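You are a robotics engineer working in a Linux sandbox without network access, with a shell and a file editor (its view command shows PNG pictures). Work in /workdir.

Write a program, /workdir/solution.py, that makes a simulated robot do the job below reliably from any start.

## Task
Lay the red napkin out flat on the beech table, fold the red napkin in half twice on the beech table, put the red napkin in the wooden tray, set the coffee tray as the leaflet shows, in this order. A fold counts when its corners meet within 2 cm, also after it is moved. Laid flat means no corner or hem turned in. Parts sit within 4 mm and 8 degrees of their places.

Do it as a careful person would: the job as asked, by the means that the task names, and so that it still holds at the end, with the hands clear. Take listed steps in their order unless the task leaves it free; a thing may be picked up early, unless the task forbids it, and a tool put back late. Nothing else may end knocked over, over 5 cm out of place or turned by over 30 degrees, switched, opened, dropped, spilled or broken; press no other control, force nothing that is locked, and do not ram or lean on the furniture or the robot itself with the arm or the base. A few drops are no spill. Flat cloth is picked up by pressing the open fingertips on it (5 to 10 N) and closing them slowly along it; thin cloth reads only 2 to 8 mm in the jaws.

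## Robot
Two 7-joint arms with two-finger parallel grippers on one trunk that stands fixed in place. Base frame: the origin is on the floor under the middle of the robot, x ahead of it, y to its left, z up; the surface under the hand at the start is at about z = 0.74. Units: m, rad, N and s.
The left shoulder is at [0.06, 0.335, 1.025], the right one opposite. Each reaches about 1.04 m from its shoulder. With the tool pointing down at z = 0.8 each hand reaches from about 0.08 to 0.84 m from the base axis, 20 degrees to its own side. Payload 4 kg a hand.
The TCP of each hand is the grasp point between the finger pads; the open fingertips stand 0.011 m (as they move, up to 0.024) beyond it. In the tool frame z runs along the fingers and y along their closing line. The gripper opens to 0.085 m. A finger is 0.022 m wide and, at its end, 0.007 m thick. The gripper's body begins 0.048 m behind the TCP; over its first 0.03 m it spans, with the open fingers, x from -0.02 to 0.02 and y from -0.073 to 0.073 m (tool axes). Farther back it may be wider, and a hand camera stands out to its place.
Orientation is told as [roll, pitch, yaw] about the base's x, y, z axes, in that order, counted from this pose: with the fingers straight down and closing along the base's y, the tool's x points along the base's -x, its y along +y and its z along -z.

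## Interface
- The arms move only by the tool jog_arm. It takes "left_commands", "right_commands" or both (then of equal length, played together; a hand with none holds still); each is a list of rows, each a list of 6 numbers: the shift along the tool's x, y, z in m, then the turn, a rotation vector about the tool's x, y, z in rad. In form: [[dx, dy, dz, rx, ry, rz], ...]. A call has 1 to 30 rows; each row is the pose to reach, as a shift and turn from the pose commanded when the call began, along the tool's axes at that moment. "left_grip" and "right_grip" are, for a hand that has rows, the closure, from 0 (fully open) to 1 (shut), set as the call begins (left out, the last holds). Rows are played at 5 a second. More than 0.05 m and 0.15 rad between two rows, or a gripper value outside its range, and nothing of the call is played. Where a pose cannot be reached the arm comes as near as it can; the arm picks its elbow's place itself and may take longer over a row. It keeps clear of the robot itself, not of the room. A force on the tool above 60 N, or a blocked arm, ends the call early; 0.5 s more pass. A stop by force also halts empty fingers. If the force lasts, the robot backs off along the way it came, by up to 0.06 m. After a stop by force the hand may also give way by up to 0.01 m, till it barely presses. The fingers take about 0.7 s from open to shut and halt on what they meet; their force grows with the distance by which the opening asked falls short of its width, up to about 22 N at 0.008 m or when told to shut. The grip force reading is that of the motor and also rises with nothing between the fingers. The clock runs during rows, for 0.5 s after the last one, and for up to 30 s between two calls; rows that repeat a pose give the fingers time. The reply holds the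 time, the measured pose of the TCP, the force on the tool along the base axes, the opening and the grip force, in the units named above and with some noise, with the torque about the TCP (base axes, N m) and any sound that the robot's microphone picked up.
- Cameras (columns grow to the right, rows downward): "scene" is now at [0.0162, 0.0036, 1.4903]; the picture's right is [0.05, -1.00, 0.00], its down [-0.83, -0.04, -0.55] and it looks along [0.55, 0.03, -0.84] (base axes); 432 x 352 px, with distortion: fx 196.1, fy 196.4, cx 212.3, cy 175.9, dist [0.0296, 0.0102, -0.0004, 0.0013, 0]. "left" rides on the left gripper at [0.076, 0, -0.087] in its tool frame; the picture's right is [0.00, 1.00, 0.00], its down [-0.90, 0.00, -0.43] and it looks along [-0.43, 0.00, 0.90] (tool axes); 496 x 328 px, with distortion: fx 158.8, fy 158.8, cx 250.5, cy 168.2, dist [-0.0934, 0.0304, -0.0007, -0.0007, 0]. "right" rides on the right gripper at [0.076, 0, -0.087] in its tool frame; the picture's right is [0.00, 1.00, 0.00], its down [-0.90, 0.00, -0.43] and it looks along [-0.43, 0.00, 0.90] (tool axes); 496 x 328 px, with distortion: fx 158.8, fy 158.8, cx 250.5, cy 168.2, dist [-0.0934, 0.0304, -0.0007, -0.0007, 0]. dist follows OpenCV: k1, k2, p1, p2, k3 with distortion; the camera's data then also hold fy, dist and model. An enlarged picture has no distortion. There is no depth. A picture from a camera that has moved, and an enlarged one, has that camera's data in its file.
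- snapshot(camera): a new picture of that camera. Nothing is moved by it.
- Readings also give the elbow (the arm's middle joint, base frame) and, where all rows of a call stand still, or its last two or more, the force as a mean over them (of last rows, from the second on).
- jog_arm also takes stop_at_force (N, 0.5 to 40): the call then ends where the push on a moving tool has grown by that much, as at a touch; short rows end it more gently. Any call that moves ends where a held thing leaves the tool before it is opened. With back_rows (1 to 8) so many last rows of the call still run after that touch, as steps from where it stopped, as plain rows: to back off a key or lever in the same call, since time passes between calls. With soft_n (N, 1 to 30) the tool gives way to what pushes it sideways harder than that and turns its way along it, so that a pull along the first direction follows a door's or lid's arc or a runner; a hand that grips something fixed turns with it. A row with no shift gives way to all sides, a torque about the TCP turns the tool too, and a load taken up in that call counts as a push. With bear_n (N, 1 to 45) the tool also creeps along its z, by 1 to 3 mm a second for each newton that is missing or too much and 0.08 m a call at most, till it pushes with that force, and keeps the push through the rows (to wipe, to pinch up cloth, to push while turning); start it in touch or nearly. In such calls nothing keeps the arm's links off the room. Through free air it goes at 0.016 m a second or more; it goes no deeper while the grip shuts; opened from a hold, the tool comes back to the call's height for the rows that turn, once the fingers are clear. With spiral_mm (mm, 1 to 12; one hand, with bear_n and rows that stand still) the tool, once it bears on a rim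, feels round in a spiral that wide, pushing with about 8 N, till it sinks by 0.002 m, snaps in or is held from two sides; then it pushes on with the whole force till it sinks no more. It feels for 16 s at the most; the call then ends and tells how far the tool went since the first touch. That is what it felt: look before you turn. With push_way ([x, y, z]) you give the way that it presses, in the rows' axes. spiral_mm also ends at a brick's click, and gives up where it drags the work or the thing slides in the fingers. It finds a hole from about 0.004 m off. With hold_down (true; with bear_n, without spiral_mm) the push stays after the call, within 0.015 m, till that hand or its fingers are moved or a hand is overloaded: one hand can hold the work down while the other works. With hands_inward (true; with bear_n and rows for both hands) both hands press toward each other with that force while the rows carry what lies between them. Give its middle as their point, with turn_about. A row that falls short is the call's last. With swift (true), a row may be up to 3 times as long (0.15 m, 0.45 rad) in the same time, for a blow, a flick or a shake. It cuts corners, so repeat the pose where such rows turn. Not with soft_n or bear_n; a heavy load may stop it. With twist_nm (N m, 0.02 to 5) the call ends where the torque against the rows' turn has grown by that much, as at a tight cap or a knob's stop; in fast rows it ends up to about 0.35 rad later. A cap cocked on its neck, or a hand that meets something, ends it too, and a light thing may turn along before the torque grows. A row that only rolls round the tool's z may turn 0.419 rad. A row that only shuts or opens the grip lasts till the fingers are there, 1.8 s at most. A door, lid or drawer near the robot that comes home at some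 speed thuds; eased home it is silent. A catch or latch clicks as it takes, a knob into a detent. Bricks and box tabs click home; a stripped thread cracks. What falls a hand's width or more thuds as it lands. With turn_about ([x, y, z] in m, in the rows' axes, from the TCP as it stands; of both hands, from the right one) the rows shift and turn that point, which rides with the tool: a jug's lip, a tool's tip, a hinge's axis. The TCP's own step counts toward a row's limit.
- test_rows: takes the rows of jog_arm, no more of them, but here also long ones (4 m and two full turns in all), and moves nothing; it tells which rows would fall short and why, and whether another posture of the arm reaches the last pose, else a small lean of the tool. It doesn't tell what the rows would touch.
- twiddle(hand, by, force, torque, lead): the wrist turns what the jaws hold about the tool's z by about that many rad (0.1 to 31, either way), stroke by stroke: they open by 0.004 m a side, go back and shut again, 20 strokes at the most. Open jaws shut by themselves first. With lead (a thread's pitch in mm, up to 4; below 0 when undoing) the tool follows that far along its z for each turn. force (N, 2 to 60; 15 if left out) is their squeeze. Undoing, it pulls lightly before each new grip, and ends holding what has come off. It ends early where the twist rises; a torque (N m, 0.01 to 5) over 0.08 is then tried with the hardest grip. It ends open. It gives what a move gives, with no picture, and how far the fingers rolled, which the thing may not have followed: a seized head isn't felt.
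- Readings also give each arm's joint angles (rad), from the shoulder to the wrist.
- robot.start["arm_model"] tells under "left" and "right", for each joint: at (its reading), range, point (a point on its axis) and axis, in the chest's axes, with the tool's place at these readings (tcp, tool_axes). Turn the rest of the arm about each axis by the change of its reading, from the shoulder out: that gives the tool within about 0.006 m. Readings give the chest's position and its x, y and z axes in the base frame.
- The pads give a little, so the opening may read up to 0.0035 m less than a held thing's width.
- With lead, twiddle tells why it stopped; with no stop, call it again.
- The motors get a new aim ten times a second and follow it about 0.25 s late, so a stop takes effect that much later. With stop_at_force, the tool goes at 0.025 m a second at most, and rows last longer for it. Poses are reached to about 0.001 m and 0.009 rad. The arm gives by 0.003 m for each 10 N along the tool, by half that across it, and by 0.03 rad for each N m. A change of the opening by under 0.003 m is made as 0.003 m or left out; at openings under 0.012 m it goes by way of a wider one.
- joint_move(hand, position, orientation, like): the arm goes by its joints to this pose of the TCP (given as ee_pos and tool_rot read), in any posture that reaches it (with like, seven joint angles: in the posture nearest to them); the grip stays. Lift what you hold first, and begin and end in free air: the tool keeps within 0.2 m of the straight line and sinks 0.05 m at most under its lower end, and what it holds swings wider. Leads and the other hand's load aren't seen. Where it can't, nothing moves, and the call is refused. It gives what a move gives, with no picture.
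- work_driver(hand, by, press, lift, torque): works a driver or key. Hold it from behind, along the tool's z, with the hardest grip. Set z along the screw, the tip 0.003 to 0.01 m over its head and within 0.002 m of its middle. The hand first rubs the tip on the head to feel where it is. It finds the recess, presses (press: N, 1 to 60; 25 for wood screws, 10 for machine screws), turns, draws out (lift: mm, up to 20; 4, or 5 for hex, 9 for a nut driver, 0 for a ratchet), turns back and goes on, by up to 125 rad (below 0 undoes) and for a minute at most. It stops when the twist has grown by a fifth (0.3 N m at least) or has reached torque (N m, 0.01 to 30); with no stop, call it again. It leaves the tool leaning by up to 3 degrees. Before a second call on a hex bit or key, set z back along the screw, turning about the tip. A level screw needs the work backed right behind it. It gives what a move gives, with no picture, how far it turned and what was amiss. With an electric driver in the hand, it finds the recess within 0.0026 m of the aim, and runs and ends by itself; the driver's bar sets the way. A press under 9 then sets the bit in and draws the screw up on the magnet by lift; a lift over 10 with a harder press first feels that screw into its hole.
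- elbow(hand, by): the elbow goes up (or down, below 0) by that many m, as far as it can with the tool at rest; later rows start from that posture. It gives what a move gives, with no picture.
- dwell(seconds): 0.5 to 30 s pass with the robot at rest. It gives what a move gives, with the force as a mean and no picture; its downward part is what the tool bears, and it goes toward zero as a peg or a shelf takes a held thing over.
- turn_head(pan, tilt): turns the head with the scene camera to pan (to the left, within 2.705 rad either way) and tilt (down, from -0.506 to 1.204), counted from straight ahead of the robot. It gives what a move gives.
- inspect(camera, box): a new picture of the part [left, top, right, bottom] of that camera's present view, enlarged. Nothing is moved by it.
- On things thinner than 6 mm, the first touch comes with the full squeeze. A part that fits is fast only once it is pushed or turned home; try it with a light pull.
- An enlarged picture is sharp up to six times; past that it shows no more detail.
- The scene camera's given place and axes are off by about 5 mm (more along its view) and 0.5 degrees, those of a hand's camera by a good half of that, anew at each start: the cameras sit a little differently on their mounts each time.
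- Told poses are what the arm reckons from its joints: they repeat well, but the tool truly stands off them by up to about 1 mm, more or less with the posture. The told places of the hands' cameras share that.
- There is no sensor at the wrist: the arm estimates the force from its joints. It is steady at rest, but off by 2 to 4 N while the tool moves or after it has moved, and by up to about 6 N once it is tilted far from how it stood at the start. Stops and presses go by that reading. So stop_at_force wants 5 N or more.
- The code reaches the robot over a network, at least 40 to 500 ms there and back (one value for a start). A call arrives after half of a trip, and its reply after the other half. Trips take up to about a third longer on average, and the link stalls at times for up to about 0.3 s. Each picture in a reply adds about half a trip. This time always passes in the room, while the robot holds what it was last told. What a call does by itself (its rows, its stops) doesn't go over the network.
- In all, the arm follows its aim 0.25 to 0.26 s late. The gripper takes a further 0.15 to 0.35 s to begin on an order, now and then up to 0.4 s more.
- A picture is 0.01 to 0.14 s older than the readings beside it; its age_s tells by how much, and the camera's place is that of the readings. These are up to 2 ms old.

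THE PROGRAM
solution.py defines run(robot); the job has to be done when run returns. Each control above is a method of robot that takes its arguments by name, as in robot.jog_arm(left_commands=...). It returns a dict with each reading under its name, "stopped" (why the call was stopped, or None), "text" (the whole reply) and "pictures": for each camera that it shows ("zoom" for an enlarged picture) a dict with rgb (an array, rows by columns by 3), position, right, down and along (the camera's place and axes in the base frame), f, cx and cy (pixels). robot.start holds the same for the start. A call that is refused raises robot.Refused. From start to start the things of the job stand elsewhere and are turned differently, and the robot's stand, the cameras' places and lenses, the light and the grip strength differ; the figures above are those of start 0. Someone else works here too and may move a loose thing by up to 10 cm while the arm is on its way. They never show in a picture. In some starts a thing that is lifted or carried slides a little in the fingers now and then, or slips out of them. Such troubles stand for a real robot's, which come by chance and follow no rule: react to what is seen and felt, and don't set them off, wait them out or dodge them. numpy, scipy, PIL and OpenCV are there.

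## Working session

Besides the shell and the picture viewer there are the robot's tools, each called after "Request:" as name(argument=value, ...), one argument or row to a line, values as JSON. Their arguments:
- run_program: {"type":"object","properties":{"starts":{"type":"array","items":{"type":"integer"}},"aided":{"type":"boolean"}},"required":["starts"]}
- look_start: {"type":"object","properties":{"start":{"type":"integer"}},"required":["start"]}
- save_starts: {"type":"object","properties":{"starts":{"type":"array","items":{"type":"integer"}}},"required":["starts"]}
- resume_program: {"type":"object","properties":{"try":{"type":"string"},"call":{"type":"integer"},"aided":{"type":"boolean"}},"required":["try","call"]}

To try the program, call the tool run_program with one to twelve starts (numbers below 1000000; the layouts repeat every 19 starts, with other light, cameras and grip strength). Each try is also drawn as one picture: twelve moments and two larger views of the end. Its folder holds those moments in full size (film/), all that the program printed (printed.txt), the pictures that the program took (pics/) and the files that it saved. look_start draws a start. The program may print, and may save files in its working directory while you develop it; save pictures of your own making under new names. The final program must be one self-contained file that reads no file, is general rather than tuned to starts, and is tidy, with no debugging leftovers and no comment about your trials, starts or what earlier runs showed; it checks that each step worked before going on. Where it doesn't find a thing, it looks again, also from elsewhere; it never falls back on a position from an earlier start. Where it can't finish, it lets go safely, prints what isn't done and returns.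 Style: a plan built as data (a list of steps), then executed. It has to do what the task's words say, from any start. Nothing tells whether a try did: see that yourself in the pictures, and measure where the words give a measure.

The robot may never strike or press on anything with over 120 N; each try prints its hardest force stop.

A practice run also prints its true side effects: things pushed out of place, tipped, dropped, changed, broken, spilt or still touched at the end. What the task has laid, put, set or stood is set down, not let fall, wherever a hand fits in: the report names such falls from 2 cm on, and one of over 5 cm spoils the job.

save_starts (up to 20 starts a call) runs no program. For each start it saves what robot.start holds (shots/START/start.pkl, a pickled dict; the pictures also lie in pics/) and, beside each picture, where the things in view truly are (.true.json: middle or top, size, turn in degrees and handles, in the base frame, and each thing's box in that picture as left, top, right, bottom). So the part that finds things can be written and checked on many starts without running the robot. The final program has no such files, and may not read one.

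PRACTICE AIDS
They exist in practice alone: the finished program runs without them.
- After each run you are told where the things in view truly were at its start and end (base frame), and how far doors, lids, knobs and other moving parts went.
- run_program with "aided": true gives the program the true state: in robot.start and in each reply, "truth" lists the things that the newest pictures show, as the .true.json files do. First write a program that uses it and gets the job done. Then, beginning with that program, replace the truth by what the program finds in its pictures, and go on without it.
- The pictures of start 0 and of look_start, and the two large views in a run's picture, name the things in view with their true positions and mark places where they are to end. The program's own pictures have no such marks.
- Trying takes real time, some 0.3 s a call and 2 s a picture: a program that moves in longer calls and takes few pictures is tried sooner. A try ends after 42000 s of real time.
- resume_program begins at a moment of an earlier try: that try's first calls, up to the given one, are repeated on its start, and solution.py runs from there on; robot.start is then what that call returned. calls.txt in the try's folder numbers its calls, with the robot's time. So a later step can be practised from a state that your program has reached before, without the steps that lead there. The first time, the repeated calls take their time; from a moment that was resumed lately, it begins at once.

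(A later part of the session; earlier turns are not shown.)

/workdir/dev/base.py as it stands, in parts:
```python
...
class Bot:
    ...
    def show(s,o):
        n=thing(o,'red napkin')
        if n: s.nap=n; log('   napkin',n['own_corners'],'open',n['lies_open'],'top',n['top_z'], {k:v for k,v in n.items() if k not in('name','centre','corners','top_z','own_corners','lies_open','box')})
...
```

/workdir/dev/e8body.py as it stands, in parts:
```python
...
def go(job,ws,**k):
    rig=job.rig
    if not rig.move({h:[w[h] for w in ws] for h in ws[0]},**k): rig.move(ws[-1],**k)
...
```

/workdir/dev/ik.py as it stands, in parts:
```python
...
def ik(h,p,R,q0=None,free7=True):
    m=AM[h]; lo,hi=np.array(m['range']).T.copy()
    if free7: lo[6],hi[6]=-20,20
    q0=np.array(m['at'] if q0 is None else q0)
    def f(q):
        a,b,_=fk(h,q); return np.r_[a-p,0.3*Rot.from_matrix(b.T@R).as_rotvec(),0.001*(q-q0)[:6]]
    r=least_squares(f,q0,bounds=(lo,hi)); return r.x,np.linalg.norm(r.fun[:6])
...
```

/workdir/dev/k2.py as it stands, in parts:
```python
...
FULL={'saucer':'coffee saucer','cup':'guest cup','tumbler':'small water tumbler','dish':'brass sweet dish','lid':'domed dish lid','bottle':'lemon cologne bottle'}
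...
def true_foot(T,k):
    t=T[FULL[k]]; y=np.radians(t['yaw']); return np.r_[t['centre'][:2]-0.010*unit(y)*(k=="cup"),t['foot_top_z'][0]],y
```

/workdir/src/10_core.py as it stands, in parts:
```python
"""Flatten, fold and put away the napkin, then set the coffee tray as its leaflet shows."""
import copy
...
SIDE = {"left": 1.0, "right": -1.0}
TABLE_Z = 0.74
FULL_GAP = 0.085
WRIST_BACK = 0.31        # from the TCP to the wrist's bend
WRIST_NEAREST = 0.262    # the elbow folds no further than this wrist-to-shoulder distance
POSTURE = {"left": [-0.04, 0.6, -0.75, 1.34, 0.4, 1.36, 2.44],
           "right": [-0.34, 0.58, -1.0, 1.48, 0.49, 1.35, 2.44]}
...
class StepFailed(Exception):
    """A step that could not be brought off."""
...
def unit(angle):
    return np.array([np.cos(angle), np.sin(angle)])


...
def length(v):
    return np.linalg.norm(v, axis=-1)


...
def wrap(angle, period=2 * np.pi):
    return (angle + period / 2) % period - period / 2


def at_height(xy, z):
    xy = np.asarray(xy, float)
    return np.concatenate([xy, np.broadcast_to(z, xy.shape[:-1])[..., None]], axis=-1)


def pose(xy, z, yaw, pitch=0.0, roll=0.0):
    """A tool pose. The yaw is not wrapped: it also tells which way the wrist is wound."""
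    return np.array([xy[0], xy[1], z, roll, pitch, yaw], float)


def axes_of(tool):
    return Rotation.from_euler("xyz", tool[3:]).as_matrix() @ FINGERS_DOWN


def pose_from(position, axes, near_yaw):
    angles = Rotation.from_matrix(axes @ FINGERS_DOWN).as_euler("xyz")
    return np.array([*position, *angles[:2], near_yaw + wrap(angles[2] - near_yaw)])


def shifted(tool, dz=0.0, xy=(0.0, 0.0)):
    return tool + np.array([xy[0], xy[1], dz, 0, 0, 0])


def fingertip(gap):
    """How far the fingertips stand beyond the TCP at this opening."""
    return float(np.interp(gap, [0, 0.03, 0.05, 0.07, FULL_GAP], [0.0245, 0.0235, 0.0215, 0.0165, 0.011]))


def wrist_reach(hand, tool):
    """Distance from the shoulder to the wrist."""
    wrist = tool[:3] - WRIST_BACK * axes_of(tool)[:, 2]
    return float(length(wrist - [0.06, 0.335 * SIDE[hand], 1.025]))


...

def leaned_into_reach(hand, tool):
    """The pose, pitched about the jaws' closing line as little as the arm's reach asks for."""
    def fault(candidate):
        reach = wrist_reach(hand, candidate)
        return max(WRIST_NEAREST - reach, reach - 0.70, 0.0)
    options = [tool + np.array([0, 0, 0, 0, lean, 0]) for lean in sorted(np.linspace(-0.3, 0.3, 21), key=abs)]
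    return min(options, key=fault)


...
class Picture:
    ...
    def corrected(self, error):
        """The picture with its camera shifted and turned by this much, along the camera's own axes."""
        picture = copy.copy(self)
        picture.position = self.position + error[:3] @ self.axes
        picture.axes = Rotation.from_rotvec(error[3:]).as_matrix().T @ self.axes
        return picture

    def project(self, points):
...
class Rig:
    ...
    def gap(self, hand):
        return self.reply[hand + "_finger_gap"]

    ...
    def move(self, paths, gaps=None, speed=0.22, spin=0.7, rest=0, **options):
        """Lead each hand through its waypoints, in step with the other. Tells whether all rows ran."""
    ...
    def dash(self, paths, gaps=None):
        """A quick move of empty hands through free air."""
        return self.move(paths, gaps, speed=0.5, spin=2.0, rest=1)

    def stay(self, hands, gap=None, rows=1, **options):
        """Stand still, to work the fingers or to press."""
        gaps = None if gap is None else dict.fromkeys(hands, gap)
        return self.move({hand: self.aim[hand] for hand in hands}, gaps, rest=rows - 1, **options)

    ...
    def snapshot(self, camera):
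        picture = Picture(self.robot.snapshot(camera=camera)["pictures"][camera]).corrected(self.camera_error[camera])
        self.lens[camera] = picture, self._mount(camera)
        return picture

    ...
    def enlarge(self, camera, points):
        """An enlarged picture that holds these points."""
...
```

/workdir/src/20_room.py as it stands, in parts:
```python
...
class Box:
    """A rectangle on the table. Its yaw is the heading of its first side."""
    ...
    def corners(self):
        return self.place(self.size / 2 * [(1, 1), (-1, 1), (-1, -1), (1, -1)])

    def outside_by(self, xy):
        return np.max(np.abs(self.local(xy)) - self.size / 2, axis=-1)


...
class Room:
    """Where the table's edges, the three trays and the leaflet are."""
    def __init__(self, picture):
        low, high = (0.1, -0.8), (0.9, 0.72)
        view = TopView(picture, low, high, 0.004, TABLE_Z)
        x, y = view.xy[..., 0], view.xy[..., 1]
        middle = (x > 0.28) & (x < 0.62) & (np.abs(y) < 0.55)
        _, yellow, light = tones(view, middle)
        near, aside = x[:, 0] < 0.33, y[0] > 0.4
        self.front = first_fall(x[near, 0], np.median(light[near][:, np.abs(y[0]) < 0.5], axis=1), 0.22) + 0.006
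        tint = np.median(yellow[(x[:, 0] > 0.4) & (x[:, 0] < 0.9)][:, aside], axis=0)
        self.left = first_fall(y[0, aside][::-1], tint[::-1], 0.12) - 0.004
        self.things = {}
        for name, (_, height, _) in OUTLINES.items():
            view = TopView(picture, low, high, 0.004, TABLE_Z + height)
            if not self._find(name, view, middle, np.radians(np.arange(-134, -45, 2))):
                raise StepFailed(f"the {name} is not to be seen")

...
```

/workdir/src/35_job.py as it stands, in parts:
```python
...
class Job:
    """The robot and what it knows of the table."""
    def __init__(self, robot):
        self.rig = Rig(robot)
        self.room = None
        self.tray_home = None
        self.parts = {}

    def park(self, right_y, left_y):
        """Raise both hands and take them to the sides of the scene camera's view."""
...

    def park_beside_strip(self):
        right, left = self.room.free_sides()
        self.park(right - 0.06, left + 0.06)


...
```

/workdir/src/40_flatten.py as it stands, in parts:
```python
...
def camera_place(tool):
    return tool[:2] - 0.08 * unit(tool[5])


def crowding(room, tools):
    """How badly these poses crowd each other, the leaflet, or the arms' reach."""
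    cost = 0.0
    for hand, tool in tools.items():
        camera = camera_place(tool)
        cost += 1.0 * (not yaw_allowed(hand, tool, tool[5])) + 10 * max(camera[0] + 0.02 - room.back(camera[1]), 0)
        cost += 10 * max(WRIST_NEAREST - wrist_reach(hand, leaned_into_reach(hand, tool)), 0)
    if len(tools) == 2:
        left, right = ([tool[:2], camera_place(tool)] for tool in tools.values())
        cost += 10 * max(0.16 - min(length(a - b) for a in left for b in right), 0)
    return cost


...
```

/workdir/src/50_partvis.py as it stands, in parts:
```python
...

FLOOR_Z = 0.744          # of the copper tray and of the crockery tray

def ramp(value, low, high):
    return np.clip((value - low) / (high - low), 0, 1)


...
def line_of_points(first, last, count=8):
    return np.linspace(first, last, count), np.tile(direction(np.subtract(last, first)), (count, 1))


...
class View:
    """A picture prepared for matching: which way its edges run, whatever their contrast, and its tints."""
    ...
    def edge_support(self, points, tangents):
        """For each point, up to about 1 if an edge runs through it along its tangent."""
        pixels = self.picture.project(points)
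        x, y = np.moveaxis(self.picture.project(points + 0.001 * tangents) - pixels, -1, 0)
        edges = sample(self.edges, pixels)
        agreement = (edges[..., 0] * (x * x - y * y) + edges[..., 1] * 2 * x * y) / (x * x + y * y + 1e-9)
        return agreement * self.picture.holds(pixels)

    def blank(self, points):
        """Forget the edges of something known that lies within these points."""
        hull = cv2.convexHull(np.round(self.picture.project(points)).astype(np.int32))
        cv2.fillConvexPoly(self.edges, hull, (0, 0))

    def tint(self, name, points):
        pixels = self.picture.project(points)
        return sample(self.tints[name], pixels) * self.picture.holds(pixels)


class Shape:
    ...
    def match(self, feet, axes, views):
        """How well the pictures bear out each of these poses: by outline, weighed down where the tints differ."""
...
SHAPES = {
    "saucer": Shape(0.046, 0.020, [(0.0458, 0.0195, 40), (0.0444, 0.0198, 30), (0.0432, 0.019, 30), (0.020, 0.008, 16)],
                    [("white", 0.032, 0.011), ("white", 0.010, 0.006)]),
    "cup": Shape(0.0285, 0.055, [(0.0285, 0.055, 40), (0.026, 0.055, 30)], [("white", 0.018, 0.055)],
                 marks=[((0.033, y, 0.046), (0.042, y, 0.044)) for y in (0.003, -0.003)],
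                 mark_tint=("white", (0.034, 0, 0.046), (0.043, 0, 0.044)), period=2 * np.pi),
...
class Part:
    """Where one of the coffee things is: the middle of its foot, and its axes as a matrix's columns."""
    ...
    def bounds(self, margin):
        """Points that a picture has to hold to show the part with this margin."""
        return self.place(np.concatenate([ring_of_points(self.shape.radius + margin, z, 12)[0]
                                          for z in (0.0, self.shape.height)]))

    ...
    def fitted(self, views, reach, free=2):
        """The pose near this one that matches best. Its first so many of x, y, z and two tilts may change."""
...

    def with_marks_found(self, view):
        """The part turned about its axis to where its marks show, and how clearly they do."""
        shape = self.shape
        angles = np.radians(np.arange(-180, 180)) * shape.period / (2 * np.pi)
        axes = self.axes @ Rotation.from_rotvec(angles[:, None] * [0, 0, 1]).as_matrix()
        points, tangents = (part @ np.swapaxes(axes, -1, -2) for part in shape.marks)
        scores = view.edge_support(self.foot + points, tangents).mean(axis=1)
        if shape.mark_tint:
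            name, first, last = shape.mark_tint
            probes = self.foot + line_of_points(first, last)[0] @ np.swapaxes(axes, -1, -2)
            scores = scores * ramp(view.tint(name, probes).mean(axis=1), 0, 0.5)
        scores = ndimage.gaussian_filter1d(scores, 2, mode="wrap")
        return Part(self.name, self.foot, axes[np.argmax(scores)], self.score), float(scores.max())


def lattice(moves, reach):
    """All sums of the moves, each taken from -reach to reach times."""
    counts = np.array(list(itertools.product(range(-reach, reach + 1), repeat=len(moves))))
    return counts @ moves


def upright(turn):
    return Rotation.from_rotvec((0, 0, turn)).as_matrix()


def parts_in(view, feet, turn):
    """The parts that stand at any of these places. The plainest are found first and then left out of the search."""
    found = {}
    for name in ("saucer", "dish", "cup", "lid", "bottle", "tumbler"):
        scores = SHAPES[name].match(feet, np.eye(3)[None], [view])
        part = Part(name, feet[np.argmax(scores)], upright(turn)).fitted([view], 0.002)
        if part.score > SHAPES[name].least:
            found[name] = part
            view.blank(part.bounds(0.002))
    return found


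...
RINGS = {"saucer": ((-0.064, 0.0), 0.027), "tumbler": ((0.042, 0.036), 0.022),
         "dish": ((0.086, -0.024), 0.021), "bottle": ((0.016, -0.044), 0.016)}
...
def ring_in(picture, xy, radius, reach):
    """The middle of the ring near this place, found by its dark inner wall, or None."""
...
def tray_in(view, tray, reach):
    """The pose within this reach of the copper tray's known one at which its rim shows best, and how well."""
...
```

```bash
cd /workdir; python3 - <<'EOF'
import re
p='src/10_core.py'; s=open(p).read()
old=s[s.index('def wrist_reach'):s.index('def leaned_into_reach')]
new='''def wrist_of(tool):
    return tool[:3] - WRIST_BACK * axes_of(tool)[:, 2]


def wrist_reach(hand, tool):
    """Distance from the shoulder to the wrist."""
    return float(length(wrist_of(tool) - [0.06, 0.335 * SIDE[hand], 1.025]))


def middle_yaw(hand, xy):
    """The tool's yaw that leaves the last joint most room, with the wrist over this place."""
    bearing = np.arctan2(SIDE[hand] * xy[1] - 0.335, xy[0] - 0.06)
    return SIDE[hand] * (2.75 + max(1.1 * bearing, -0.9))


def yaw_allowed(hand, tool):
    """Whether the last joint stays clear of its ends."""
    return abs(tool[5] - middle_yaw(hand, wrist_of(tool))) < 2.45 + 0.5 * abs(tool[3])


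'''
s=s.replace(old,new); open(p,'w').write(s)
p='src/40_flatten.py'; s=open(p).read(); s=s.replace('yaw_allowed(hand, tool, tool[5])','yaw_allowed(hand, tool)'); open(p,'w').write(s)

p='src/50_partvis.py'; s=open(p).read()
s=s.replace('''def parts_in(view, feet, turn):
    """The parts that stand at any of these places. The plainest are found first and then left out of the search."""
    found = {}
    for name in ("saucer", "dish", "cup", "lid", "bottle", "tumbler"):
        scores = SHAPES[name].match(feet, np.eye(3)[None], [view])
        part = Part(name, feet[np.argmax(scores)], upright(turn)).fitted([view], 0.002)
''','''def parts_in(view, feet, names):
    """Those of these parts that stand at any of these places. The plainest are found first and then left out."""
    found = {}
    for name in sorted(names, key=("saucer", "dish", "cup", "lid", "bottle", "tumbler").index):
        scores = SHAPES[name].match(feet, np.eye(3)[None], [view])
        part = Part(name, feet[np.argmax(scores)], np.eye(3)).fitted([view], 0.002)
''')
open(p,'w').write(s)
EOF
cat > src/55_coffee.py <<'EOF'


# ---------------------------------------------------------------- finding the coffee things

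SEATS = {"cup": ("saucer", 0.005), "lid": ("dish", 0.023)}   # what these stand on, and how high above its foot

# Upright cylinders that cover each part: how far along the part's x, the radius and the height.
HULLS = {"saucer": [(0, 0.046, 0.020)], "cup": [(0, 0.0285, 0.055), (0.037, 0.009, 0.050)],
         "tumbler": [(0, 0.025, 0.072)], "dish": [(0, 0.027, 0.027)],
         "lid": [(0, 0.0275, 0.018), (0, 0.018, 0.028), (0, 0.007, 0.046)],
         "bottle": [(0, 0.015, 0.060), (0, 0.008, 0.080)]}


def hand_points(gap):
    """Points on the outside of the fingers, the hand's body and its camera, in the tool's axes."""
    finger = ((0, 0), (0.008, 0), (0.008, 0.015), (0.011, 0.03), (0.022, 0.04), (0.031, 0.05), (0.033, 0.075))
    return np.array([(x, sense * (gap / 2 + out), fingertip(gap) - back)
                     for out, back in finger for sense in (1, -1) for x in (-0.012, 0, 0.012)]
                    + [(x, y, -0.065) for x in (-0.03, 0.03, 0.065, 0.10) for y in (-0.025, 0, 0.025)]
                    + [(x, y, z) for x in (-0.045, 0.045) for y in (-0.045, 0.045) for z in (-0.12, -0.2)])


def room_around(job, points, handled):
    """How near these points come to the leaflet, to the other parts, and to the handled part's handle."""
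    xy, z = points[:, :2], points[:, 2]
    gaps = [job.room.things["leaflet"].outside_by(xy) + 0.3 * (z - TABLE_Z) - 0.01]
    for part in {**job.parts, handled.name: handled}.values():
        for along, radius, height in HULLS[part.name]:
            if along or part is not handled:
                top = part.place((along, 0, height))
                gaps.append(np.maximum(length(xy - top[:2]) - radius, z - top[2]))
    return float(np.min(gaps))


def strain(job, tool, outline, handled):
    """How ill a pose suits the right arm: nothing if it is well within reach and this outline is clear of all."""
    reach = wrist_reach("right", tool)
    room = room_around(job, tool[:3] + outline @ axes_of(tool).T, handled)
    return ((max(WRIST_NEAREST + 0.005 - reach, reach - 0.68, 0) / 0.015) ** 2 + (max(0.015 - room, 0) / 0.012) ** 2
            + 3 * (not yaw_allowed("right", tool)))


def stand_over(job, xy, z):
    """Hold the right hand's camera nearly over this place, at a yaw that suits the arm."""
    rig = job.rig
    now = rig.aim["right"]

    def cost(tool):
        near_leaflet = job.room.things["leaflet"].outside_by(np.array([tool[:2], camera_place(tool)])).min()
        return (50 * max(wrist_reach("right", tool) - 0.66, 0) + 3 * (not yaw_allowed("right", tool))
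                + 30 * max(0.03 - near_leaflet, 0) + 0.1 * abs(tool[5] - now[5]))

    tool = min((pose(xy + 0.05 * unit(yaw), z, yaw) for yaw in np.radians(np.arange(-300, 1, 30))), key=cost)
    rig.dash({"right": [shifted(now, max(0.90 - now[2], 0)), leaned_into_reach("right", tool)]}, {"right": FULL_GAP})


def floor_under(job, name, xy):
    """The height of a part's foot if it stands here."""
    base, rise = SEATS.get(name, (None, 0))
    if base in job.parts and length(job.parts[base].foot[:2] - xy) < 0.015:
        return job.parts[base].foot[2] + rise
    on_tray = min(job.room.things[tray].outside_by(xy) for tray in ("coffee tray", "crockery tray")) < 0.005
    return FLOOR_Z if on_tray else TABLE_Z


def look_over(job, xy):
    """Note where the parts that are not yet set stand about this place. Returns those that show."""
    stand_over(job, xy, 0.98)
    view = View(job.rig.snapshot("right"), 0.8)
    for name in job.parts_set:
        view.blank(job.parts[name].bounds(0.002))
    feet = at_height(xy + lattice(np.eye(2) * 0.003, 60), FLOOR_Z)
    found = parts_in(view, feet, set(SHAPES) - set(job.parts_set))
    for name, part in found.items():
        part.axes = upright(job.parts[name].turn if name in job.parts else job.room.things["crockery tray"].yaw)
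    job.parts.update(found)
    return found


def close_view(job, part, margin=0.015):
    return View(job.rig.enlarge("right", part.bounds(margin)), 1.2)


def look_closely(job, rough):
    """The part's exact pose, from two pictures taken near where it is thought to be, or None."""
    rig, name = job.rig, rough.name
    stand_over(job, rough.foot[:2], 0.91)
    views = [close_view(job, rough, 0.025)]
    rig.dash({"right": shifted(rig.aim["right"], xy=-0.07 * unit(rig.aim["right"][5]))})
    views.append(close_view(job, rough, 0.025))
    foot = at_height(rough.foot[:2], floor_under(job, name, rough.foot[:2]))
    part = Part(name, foot, upright(rough.turn)).fitted(views, 0.012)
    leaning = part.fitted(views, 0.001, free=5)
    if leaning.tilt > np.radians(5) and leaning.score > part.score + 0.03:
        part = leaning
    if part.score < part.shape.least:
        return None
    if part.shape.period:
        part = part.with_marks_found(views)
    job.parts[name] = part
    return part


def find_part(job, name):
    """Look for a part on the crockery tray, then where it was last, then all round."""
    crockery, tray = (job.room.things[thing].centre for thing in ("crockery tray", "coffee tray"))
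    last = [job.parts[name].foot[:2]] if name in job.parts else []
    around = [centre + (0, aside) for centre in (crockery, tray) for aside in (0.18, -0.18)]
    for xy in (crockery, *last, tray, crockery + (0.12, 0), *around):
        found = look_over(job, xy)
        part = look_closely(job, found[name]) if name in found else None
        if part:
            return part
    raise StepFailed(f"the {name} is not to be seen")


def track_coffee_tray(job):
    """Bring the copper tray's place up to date if its rim shows elsewhere. Tells whether it shows at all."""
    things = job.room.things
    tray, score = tray_in(View(job.rig.snapshot("right"), 0.8), things["coffee tray"], 0.11)
    if score > 0.55 and length(tray.corners() - things["coffee tray"].corners()).max() > 0.012:
        things["coffee tray"] = tray
    return score > 0.55


def rings_in(picture, tray):
    """The rings that show, each as its place on the tray and its pixel."""
    found = [(local, ring_in(picture, tray.place(local), radius, 0.014)) for local, radius in RINGS.values()]
    return [(local, picture.project(at_height(xy, FLOOR_Z))) for local, xy in found if xy is not None]


def gauge_camera(job):
    """See the copper tray's rings from three sides. That tells where the tray is and how the right camera sits."""
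    rig, things = job.rig, job.room.things
    for _ in range(3):
        sightings = []
        for yaw in (-np.pi / 2, -np.pi, -0.3):
            rig.dash({"right": pose(things["coffee tray"].centre + 0.04 * unit(yaw), 0.93, yaw)})
            track_coffee_tray(job)
            tray = things["coffee tray"]
            picture = rig.enlarge("right", at_height(tray.corners(), FLOOR_Z))
            if len(rings_in(picture, tray)) < 3 <= len(rings_in(picture, Box(tray.centre, tray.yaw + np.pi, tray.size))):
                tray.yaw += np.pi
            sightings += [(picture, *ring) for ring in rings_in(picture, tray)]

        def misfit(guess):
            box = Box(guess[:2], guess[2], tray.size)
            off = [picture.corrected(guess[3:]).project(at_height(box.place(local), FLOOR_Z)) - pixel
                   for picture, local, pixel in sightings]
            return np.concatenate([np.ravel(off) / 0.4, guess[3:6] / 0.003, guess[6:] / 0.005])

        if len(sightings) >= 9:
            fit = least_squares(misfit, [*tray.centre, tray.yaw, *np.zeros(6)], x_scale=0.001)
            if fit.fun[:-6].std() < 2:
                things["coffee tray"] = Box(fit.x[:2], fit.x[2], tray.size)
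                rig.camera_error["right"] = fit.x[3:]
                return
    raise StepFailed("the rings on the coffee tray are not to be seen")


# ---------------------------------------------------------------- setting the coffee tray

# For each part: its width in the jaws, the opening to come with, the radius and the height of the point to take it
# by, how far the tool leans outward there, and into how many ways to grip it a full turn is divided.
HOLDS = {"saucer": (0.003, 0.014, 0.0456, 0.0203, 0.68, 48), "cup": (0.057, 0.073, 0.0, 0.040, 0.0, 48),
         "tumbler": (0.048, 0.064, 0.0, 0.055, 0.0, 10), "dish": (0.054, 0.067, 0.0, 0.022, 0.0, 48),
         "lid": (0.0124, 0.030, 0.0, 0.040, 0.0, 24), "bottle": (0.030, 0.042, 0.0, 0.047, 0.0, 48)}
FINGER_OVERLAP = 0.010   # how far the fingertips go past that point


class Grip:
    """A way to hold a part: the tool's pose in the part's own axes."""

    def __init__(self, name, yaw, pitch):
        self.width, self.opening, radius, height, lean, _ = HOLDS[name]
        self.yaw, self.pitch = yaw, pitch
        straight = axes_of(pose((0, 0), 0, yaw, roll=-lean))
        self.axes = straight @ Rotation.from_rotvec((0, pitch, 0)).as_matrix()
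        self.position = (at_height(radius * unit(yaw + np.pi / 2), height)
                         + (FINGER_OVERLAP - fingertip(self.width)) * self.axes[:, 2])
        self.way_out = -straight[:, 2] * (SHAPES[name].height - height + FINGER_OVERLAP + 0.015)

    def tool(self, part, clear=False):
        """The tool's pose on the part, or just clear of it."""
        tool = pose_from(part.place(self.position + clear * self.way_out), part.axes @ self.axes, 0.0)
        middle = middle_yaw("right", wrist_of(tool))
        tool[5] = middle + wrap(tool[5] - middle)
        return tool

    def held(self, name, tool):
        """The part's pose while the tool holds it."""
        axes = axes_of(tool) @ self.axes.T
        return Part(name, tool[:3] - axes @ self.position, axes)

    def holds(self, gap):
        return gap > 0.001 and abs(gap - self.width) < 0.006


def place_of(job, name):
    """The pose that the leaflet gives a part."""
    tray = job.room.things["coffee tray"]
    if name in SEATS:
        base, rise = SEATS[name]
        return Part(name, job.parts[base].place((0, 0, rise)), upright(tray.yaw))
    return Part(name, at_height(tray.place(RINGS[name][0]), FLOOR_Z), upright(tray.yaw))


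def choose_grip(job, part, goal):
    """The grip that suits both places best, and how much a plain round part is to be turned from its old lie."""
    _, opening, _, _, lean, ways = HOLDS[part.name]
    yaws, outline = 2 * np.pi * np.arange(ways) / ways, hand_points(opening)
    twists = wrap(yaws[None, :] - yaws[:, None])
    options = []
    for pitch in [0.0] if lean else np.linspace(-0.3, 0.3, 7):
        grips = [Grip(part.name, yaw, pitch) for yaw in yaws]
        here, there = (np.array([strain(job, grip.tool(where), outline, where) for grip in grips])
                       for where in (part, goal))
        costs = here[:, None] + there + (100 if part.shape.period else 1) * np.abs(twists) + 0.5 * abs(pitch)
        costs += 0.02 * np.abs([grip.tool(part)[5] - job.rig.aim["right"][5] for grip in grips])[:, None]
        first, last = np.unravel_index(np.argmin(costs), costs.shape)
        options.append((costs[first, last], grips[first], twists[first, last]))
    return min(options, key=lambda option: option[0])[1:]


def pick_up(job, part, grip):
    """Close the jaws on the part, if it is still there. Tells whether they hold it."""
    rig, clear = job.rig, grip.tool(part, clear=True)
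    rig.dash({"right": shifted(clear, max(0.90 - clear[2], 0.0))}, {"right": grip.opening})
    rig.move({"right": clear}, speed=0.15, rest=1)
    seen = part.fitted([close_view(job, part)], 0.008)
    if seen.score < 0.6 * part.shape.least or length(seen.foot - part.foot) > 0.004:
        return False
    if rig.move({"right": grip.tool(part)}, speed=0.025, rest=1, stop_at_force=8):
        rig.stay(["right"], gap=max(grip.width - 0.012, 0.0), rows=3)
        if grip.holds(rig.gap("right")):
            return True
        rig.stay(["right"], gap=grip.opening)
    rig.move({"right": clear}, speed=0.08)
    return False


def carry(job, part, grip, places):
    """Carry the part over these tool places, as low as is safe. Tells whether it is still held."""
    rig, start = job.rig, job.rig.aim["right"]
    load = Part(part.name, (0, 0, 0), np.eye(3)).bounds(0.016 if part.name == "cup" else 0.0)
    outline = np.concatenate([hand_points(grip.width), (load - grip.position) @ grip.axes])

    def route(z):
        return [shifted(tool, z - tool[2]) for tool in (start, *places)]

    def worst(z):
        return max(strain(job, tool, outline, grip.held(part.name, shifted(tool, -1.0)))
                   for first, last in itertools.pairwise(route(z)) for tool in np.linspace(first, last, 12))

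    lowest = max(tool[2] for tool in places) + 0.03
    height = min(lowest + np.arange(0, 0.1, 0.01), key=lambda z: worst(z) + z)
    rig.move({"right": route(height)[:1]}, speed=0.08)
    if grip.holds(rig.gap("right")):
        rig.move({"right": route(height)[1:2]}, speed=0.15, spin=0.6, rest=1)
    job.parts[part.name] = grip.held(part.name, rig.aim["right"])
    return grip.holds(rig.gap("right"))


def sight_place(job, name):
    """Look at the ring or the part that this part is to stand on. Tells whether it is where it was thought."""
    rig, tray, goal = job.rig, job.room.things["coffee tray"], place_of(job, name)
    if name in SEATS:
        base = job.parts[SEATS[name][0]]
        seen = base.fitted([close_view(job, base)], 0.010)
        xy = seen.foot[:2] if seen.score > 0.6 * base.shape.least else None
    else:
        xy = ring_in(rig.enlarge("right", goal.bounds(0.015)), goal.foot[:2], RINGS[name][1], 0.014)
    if xy is None:
        return False
    shift = xy - goal.foot[:2]
    if length(shift) > 0.002:
        tray.centre += shift
        for other in job.parts_set:
            job.parts[other].foot[:2] += shift
    return True


def put_down(job, part, grip, twist):
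    """Carry the part to its place, stand it there and let go."""
    rig = job.rig

    def goal():
        place = place_of(job, part.name)
        return Part(part.name, place.foot, place.axes @ upright(twist))

    for _ in range(3):
        tool = grip.tool(goal())
        if not carry(job, part, grip, [shifted(tool, xy=0.055 * unit(tool[5])), tool]):
            return
        if sight_place(job, part.name):
            break
        rig.move({"right": shifted(rig.aim["right"], 0.06)}, speed=0.12, rest=1)
        track_coffee_tray(job)
    tool = grip.tool(goal())
    rig.move({"right": [shifted(tool, rig.aim["right"][2] - tool[2]), shifted(tool, 0.022)]}, speed=0.12, rest=1)
    if rig.move({"right": shifted(tool, 0.005)}, speed=0.025, stop_at_force=6):
        rig.move({"right": shifted(tool, -0.001)}, speed=0.008, rest=1, stop_at_force=6)
    job.parts[part.name] = grip.held(part.name, rig.aim["right"])
    rig.stay(["right"], gap=grip.opening, rows=2)
    clear = grip.tool(job.parts[part.name], clear=True)
    if not rig.move({"right": clear}, speed=0.06):
        rig.move({"right": clear}, speed=0.06)


def sits_at(part, goal, slack=1.0):
    """Whether a part stands at its place, with room to spare for the camera's error."""
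    turn = wrap(part.turn - goal.turn, part.shape.period) if part.shape.period else 0.0
    return (length(part.foot - goal.foot) < 0.0025 * slack and abs(turn) < np.radians(5) * slack
            and part.tilt < np.radians(5) * slack)


def set_part(job, name):
    """Bring one part to its place on the coffee tray, and see that it stands there."""
    job.park_left_hand()
    part = None
    for attempt in range(6):
        part = part or find_part(job, name)
        grip, twist = choose_grip(job, part, place_of(job, name))
        if pick_up(job, part, grip):
            put_down(job, part, grip, twist)
        part = look_closely(job, job.parts[name])
        if part and sits_at(part, place_of(job, name), 1.0 + 0.12 * attempt):
            job.parts_set.append(name)
            return
    raise StepFailed(f"the {name} would not stand at its place")
EOF
python3 - <<'EOF'
p='/workdir/src/50_partvis.py'; s=open(p).read()
old=s[s.index('    def with_marks_found'):s.index('def lattice')]
new='''    def with_marks_found(self, views):
        """The part turned about its axis to where its marks show best, if they show at all."""
        shape = self.shape
        angles = np.radians(np.arange(-180, 180)) * shape.period / (2 * np.pi)
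        axes = self.axes @ Rotation.from_rotvec(angles[:, None] * [0, 0, 1]).as_matrix()
        points, tangents = (part @ np.swapaxes(axes, -1, -2) for part in shape.marks)
        total = 0
        for view in views:
            scores = view.edge_support(self.foot + points, tangents).mean(axis=1)
            if shape.mark_tint:
                name, first, last = shape.mark_tint
                probes = self.foot + line_of_points(first, last)[0] @ np.swapaxes(axes, -1, -2)
                scores = scores * ramp(view.tint(name, probes).mean(axis=1), 0, 0.5)
            total = total + ndimage.gaussian_filter1d(scores, 2, mode="wrap")
        self.mark_score = float(total.max())
        return Part(self.name, self.foot, axes[np.argmax(total)], self.score) if total.max() > 0.25 else self


'''
s=s.replace(old,new); open(p,'w').write(s)
p='/workdir/src/35_job.py'; s=open(p).read()
s=s.replace("        self.parts = {}\n","        self.parts = {}\n        self.parts_set = []\n")
s=s.replace('''    def park_beside_strip''','''    def park_left_hand(self):
        tool = self.rig.aim["left"]
        if tool[1] < 0.3 or tool[2] < 0.95:
            self.rig.dash({"left": [shifted(tool, max(0.92 - tool[2], 0)), pose((0.42, 0.40), 1.02, np.pi / 2)]})

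    def park_beside_strip''')
open(p,'w').write(s)
EOF
python3 --version; cat dev/tp2.py | head -40
```

```text
Python 3.13.15
exec(open('/workdir/dev/k2.py').read())
import time
for k,sh in [(k,SHAPES[k]) for k in sys.argv[1:]]:
    print(k); t0=time.time(); rows=[]
    for s in STARTS:
        P,T,tool=loadc(s,k); V=View(P,1.2); f,y=true_foot(T,k)
        p=Part(k,f+[0.003,-0.002,0],upright(0)).fitted([V],0.008); q=p.fitted([V,View(loadc(s,'K1z')[0],0.8)],0.001,5)
        e=turned(p.foot[:2]-f[:2],-y)*1000; e5=np.r_[turned(q.foot[:2]-f[:2],-y),q.foot[2]-f[2]]*1000
        o='%2d sc %.2f e %5.1f %5.1f | 5dof %.2f e %5.1f %5.1f %5.1f tilt %4.1f (%s)'%(s,p.score,*e,q.score,*e5,np.degrees(q.tilt),T[FULL[k]]['tilt'])
        if sh.period: m,c=p.with_marks_found(V); o+=' turn err %.0f sc %.2f'%(np.degrees(wrap(m.turn-y,sh.period)),c)
        print('  ',o)
    print('  secs',round((time.time()-t0)/12,2))
```

```bash
cd /workdir; python3 - <<'EOF'
p='/workdir/src/55_coffee.py'; s=open(p).read()
old=s[s.index('def room_around'):s.index('def stand_over')]
new='''def cylinders(parts):
    """Rows of x, y, top and radius."""
    return [(*part.place((along, 0, height)), radius) for part in parts for along, radius, height in HULLS[part.name]]


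def obstacles(job, name):
    return cylinders(part for part in job.parts.values() if part.name != name)


def strain(job, tool, outline, posts):
    """How ill a pose suits the right arm: not at all if it is within reach and the outline clears these cylinders."""
    reach = wrist_reach("right", tool)
    points = tool[:3] + outline @ axes_of(tool).T
    xy, z = points[:, :2], points[:, 2]
    room = np.min([job.room.things["leaflet"].outside_by(xy) + 0.3 * (z - TABLE_Z) - 0.01]
                  + [np.maximum(length(xy - (x, y)) - radius, z - top) for x, y, top, radius in posts])
    return ((max(WRIST_NEAREST + 0.005 - reach, reach - 0.68, 0) / 0.015) ** 2 + (max(0.015 - room, 0) / 0.012) ** 2
            + 3 * (not yaw_allowed("right", tool)))


'''
s=s.replace(old,new)
s=s.replace('''        here, there = (np.array([strain(job, grip.tool(where), outline, where) for grip in grips])
                       for where in (part, goal))
''','''        here, there = (np.array([strain(job, grip.tool(where), outline, posts[where]) for grip in grips])
                       for where in (part, goal))
''')
s=s.replace('''    options = []
    for pitch in [0.0]''','''    posts = {where: obstacles(job, part.name) + cylinders([where])[1:] * (part.name == "cup") for where in (part, goal)}
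    options = []
    for pitch in [0.0]''')
s=s.replace('''        return max(strain(job, tool, outline, grip.held(part.name, shifted(tool, -1.0)))
''','''        return max(strain(job, tool, outline, posts)
''')
s=s.replace('''    rig, start = job.rig, job.rig.aim["right"]
''','''    rig, start, posts = job.rig, job.rig.aim["right"], obstacles(job, part.name)
''')
s=s.replace('''        return gap > 0.001 and abs(gap - self.width) < 0.006''','''        return gap > max(self.width - 0.008, 0.001)''')
s=s.replace('''        if grip.holds(rig.gap("right")):
            return True''','''        if grip.holds(rig.gap("right")) and rig.gap("right") < grip.width + 0.006:
            return True''')
open(p,'w').write(s)
EOF
cat > dev/tg.py <<'EOF'
exec(open('/workdir/dev/k2.py').read())
exec(open('/workdir/dev/ik.py').read())
class R: pass
for s in range(19):
    T={t['name']:t for t in json.load(open(f'/workdir/shots/{s}/pics/000_scene.true.json'))['things']}
    r=R(); r.start=pickle.load(open(f'/workdir/shots/{s}/start.pkl','rb')); job=Job(r); job.room=room=Room.__new__(Room); room.things={}
    for a,b in(('coffee tray','copper coffee tray'),('crockery tray',)*2,('leaflet','coffee tray leaflet')):
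        t=T.get(b,dict(centre=[0.74,-0.05],yaw=-90,size=[.42,.2])); room.things[a]=Box(t['centre'][:2],np.radians(t['yaw']),t['size'][:2])
    C=room.things['crockery tray']
    D=dict(saucer=(-72,36),cup=(58,46),tumbler=(-101,-59),dish=(-19,-55),lid=(101,-56),bottle=(41,-36))
    for k in FULL:
        f,y=true_foot(T,k) if FULL[k] in T else (at_height(C.place(np.array(D[k])/1000),0.744),C.yaw)
        job.parts[k]=Part(k,f,upright(y))
    o=[]; t0=time.time(); job.rig.aim['right'][5]=-1.57
    for k in FULL:
        part=job.parts[k]; goal=place_of(job,k); g,tw=choose_grip(job,part,goal); goal.axes=goal.axes@upright(tw)
        a,b=g.tool(part),g.tool(goal); P=obstacles(job,k); H=hand_points(g.opening)
        e=[ik('right',t[:3],axes_of(t),POSTURE['right'],False)[1] for t in(a,b)]
        job.rig.aim['right']=a; moves=[]
        job.rig.move=lambda p,*x,**y: moves.append(p['right'][-1]); job.rig.gap=lambda h: g.width
        carry(job,part,g,[shifted(b,xy=0.055*unit(b[5])),b])
        o.append('%s %4.0f>%4.0f p%4.1f c%.1f %.1f%s h%.0f'%(k[:3],np.degrees(a[5]),np.degrees(b[5]),g.pitch,strain(job,a,H,P),strain(job,b,H,P),(' tw%.0f'%np.degrees(tw) if abs(tw)>0.01 else '')+(' IK' if max(e)>0.002 else ''),1000*(moves[0][2]-b[2])))
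        job.parts[k]=goal
    print('%2d'%s,' | '.join(o),round(time.time()-t0))
EOF
python3 dev/tg.py
```

```text
 0 sau  -18> -34 p 0.0 c0.0 0.0 h90 | cup  -48> -64 p 0.0 c0.0 0.0 h90 | tum  -42> -58 p 0.0 c0.0 0.0 h50 | dis -115>-132 p-0.2 c0.2 0.1 h100 | lid -138>-154 p-0.1 c0.0 0.0 h80 | bot -146>-162 p-0.2 c0.0 0.0 h90 2
 1 sau  -26> -42 p 0.0 c0.0 0.0 h90 | cup  -48> -64 p 0.0 c0.0 0.0 h90 | tum  -42> -58 p 0.0 c0.0 0.0 h50 | dis -115>-132 p-0.2 c0.2 0.1 h100 | lid -138>-154 p-0.1 c0.0 0.0 h80 | bot -146>-162 p-0.2 c0.0 0.0 h90 2
 2 sau    4>  -7 p 0.0 c0.0 0.0 h90 | cup  -48> -60 p 0.1 c0.0 0.0 h90 | tum  -42> -54 p 0.0 c0.0 0.0 h50 | dis  -86> -97 p 0.0 c0.0 0.0 h90 | lid  -78> -90 p 0.0 c0.0 0.0 h30 | bot  -63> -75 p 0.1 c0.0 0.0 h90 1
 3 sau  -18> -28 p 0.0 c0.0 0.0 h90 | cup  -32>-110 p 0.0 c0.0 0.0 h90 | tum  -42> -52 p 0.0 c0.0 0.0 h50 | dis  -86> -95 p 0.0 c0.0 0.0 h90 | lid  -93>-103 p 0.0 c0.0 0.0 h30 | bot  -93>-103 p 0.0 c0.0 0.0 h90 2
 4 sau  -26> -37 p 0.0 c0.0 0.0 h90 | cup  -56>-239 p-0.1 c0.0 0.0 IK h90 | tum  -42> -53 p 0.0 c0.0 0.0 h50 | dis  -86> -96 p 0.0 c0.0 0.0 h90 | lid  -78> -89 p 0.0 c0.0 0.0 h30 | bot  -48> -59 p 0.2 c0.0 0.0 h90 1
 5 sau  -18> -30 p 0.0 c0.0 0.0 h90 | cup -127>-240 p 0.0 c0.0 0.0 IK h90 | tum -114>-126 p 0.0 c0.0 0.0 h50 | dis -108>-120 p 0.0 c0.0 0.0 h90 | lid -115>-225 p 0.0 c0.0 0.0 IK h80 | bot -115>-128 p 0.0 c0.0 0.0 h90 1
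 6 sau  -10> -18 p 0.0 c0.0 0.0 h90 | cup  -48> -56 p 0.0 c0.0 0.0 h90 | tum  -42> -50 p 0.0 c0.0 0.0 h50 | dis -108>-116 p-0.2 c0.0 0.2 h90 | lid -123>-131 p-0.1 c0.0 0.0 h50 | bot -146>-154 p-0.2 c0.0 0.0 h90 2
 7 sau  -11> -25 p 0.0 c0.0 0.0 h90 | cup  -22> -99 p 0.0 c0.0 0.0 h90 | tum   -6> -20 p 0.0 c0.0 0.0 h30 | dis -115>-129 p-0.2 c0.2 0.2 h90 | lid -138>-152 p-0.1 c0.0 0.0 h70 | bot -146>-160 p-0.2 c0.0 0.0 h90 2
 8 sau -146>-158 p 0.0 c0.0 0.0 h90 | cup -113>-240 p-0.1 c0.0 0.0 IK h90 | tum -114>-126 p 0.0 c0.0 0.0 h50 | dis -108>-120 p 0.0 c0.0 0.0 h90 | lid -108>-120 p 0.0 c0.0 0.0 h30 | bot -190>-202 p-0.1 c0.0 0.0 IK h90 1
 9 sau -131>-140 p 0.0 c0.0 0.0 h90 | cup -163>-237 p 0.0 c0.0 0.0 IK h90 | tum -150>-159 p 0.0 c0.0 0.0 h40 | dis -108>-117 p-0.2 c0.0 0.2 h90 | lid -108>-117 p 0.0 c0.0 0.0 h30 | bot -146>-155 p-0.2 c0.0 0.0 h90 2
10 sau  -18> -30 p 0.0 c0.0 0.0 h90 | cup  -37>-240 p-0.1 c0.0 0.0 IK h90 | tum  -42> -54 p 0.0 c0.0 0.0 h50 | dis  -86> -97 p 0.0 c0.0 0.0 h90 | lid  -78> -90 p 0.0 c0.0 0.0 h30 | bot  -48> -60 p 0.2 c0.0 0.0 h90 1
11 sau    4>  -7 p 0.0 c0.0 0.0 h90 | cup -114>-239 p 0.0 c0.0 0.0 h90 | tum -114>-125 p 0.0 c0.0 0.0 h30 | dis -115>-127 p-0.2 c0.2 0.1 h90 | lid -138>-149 p-0.1 c0.0 0.0 h70 | bot -146>-157 p-0.2 c0.0 0.0 h90 2
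12 sau -138>-151 p 0.0 c0.0 0.0 h90 | cup -104>-121 p 0.0 c0.0 0.0 h90 | tum -114>-127 p 0.0 c0.0 0.0 h30 | dis -108>-121 p-0.2 c0.0 0.1 h90 | lid -123>-136 p-0.1 c0.0 0.0 h50 | bot -146>-159 p-0.2 c0.0 0.0 h90 2
13 sau  -18> -29 p 0.0 c0.0 0.0 h90 | cup  -48> -59 p 0.0 c0.0 0.0 h90 | tum  -42> -53 p 0.0 c0.0 0.0 h50 | dis  -86> -97 p 0.0 c0.0 0.0 h90 | lid  -93>-104 p 0.0 c0.0 0.0 h30 | bot  -93>-104 p 0.0 c0.0 0.0 h90 2
14 sau  -15> -24 p 0.0 c0.0 0.0 h90 | cup  -47>-114 p-0.1 c0.0 0.0 h90 | tum  -39> -48 p 0.0 c0.0 0.0 h50 | dis  -83> -92 p 0.0 c0.0 0.0 h90 | lid  -75> -84 p 0.0 c0.0 0.0 h30 | bot  -45> -54 p 0.2 c0.0 0.0 h90 2
15 sau  -11> -22 p 0.0 c0.0 0.0 h90 | cup  -48> -60 p 0.0 c0.0 0.0 h90 | tum  -42> -54 p 0.0 c0.0 0.0 h50 | dis -108>-120 p-0.2 c0.0 0.2 h90 | lid -123>-135 p-0.1 c0.0 0.0 h50 | bot -146>-158 p-0.2 c0.0 0.0 h90 2
16 sau -148>  29 p 0.0 c0.0 0.0 h90 | cup -108>-121 p 0.0 c0.0 0.0 h90 | tum -114>-127 p 0.0 c0.0 0.0 h30 | dis -108>-121 p 0.0 c0.0 0.0 h90 | lid -108>-121 p 0.0 c0.0 0.0 h30 | bot -108>-121 p-0.1 c0.0 0.0 h90 2
17 sau  -18> -31 p 0.0 c0.0 0.0 h90 | cup  -28> -98 p 0.0 c0.0 0.0 h90 | tum  -42> -55 p 0.0 c0.0 0.0 h50 | dis  -86> -98 p 0.0 c0.0 0.0 h90 | lid  -93>-106 p 0.0 c0.0 0.0 h30 | bot  -93>-106 p 0.0 c0.0 0.0 h90 2
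18 sau  -10> -25 p 0.0 c0.0 0.0 h90 | cup  -48> -62 p 0.0 c0.0 0.0 h90 | tum  -42> -56 p 0.0 c0.0 0.0 h50 | dis  -86> -99 p 0.0 c0.0 0.0 h90 | lid  -78> -92 p 0.0 c0.0 0.0 h30 | bot  -78> -92 p-0.1 c0.0 0.0 h90 2
```

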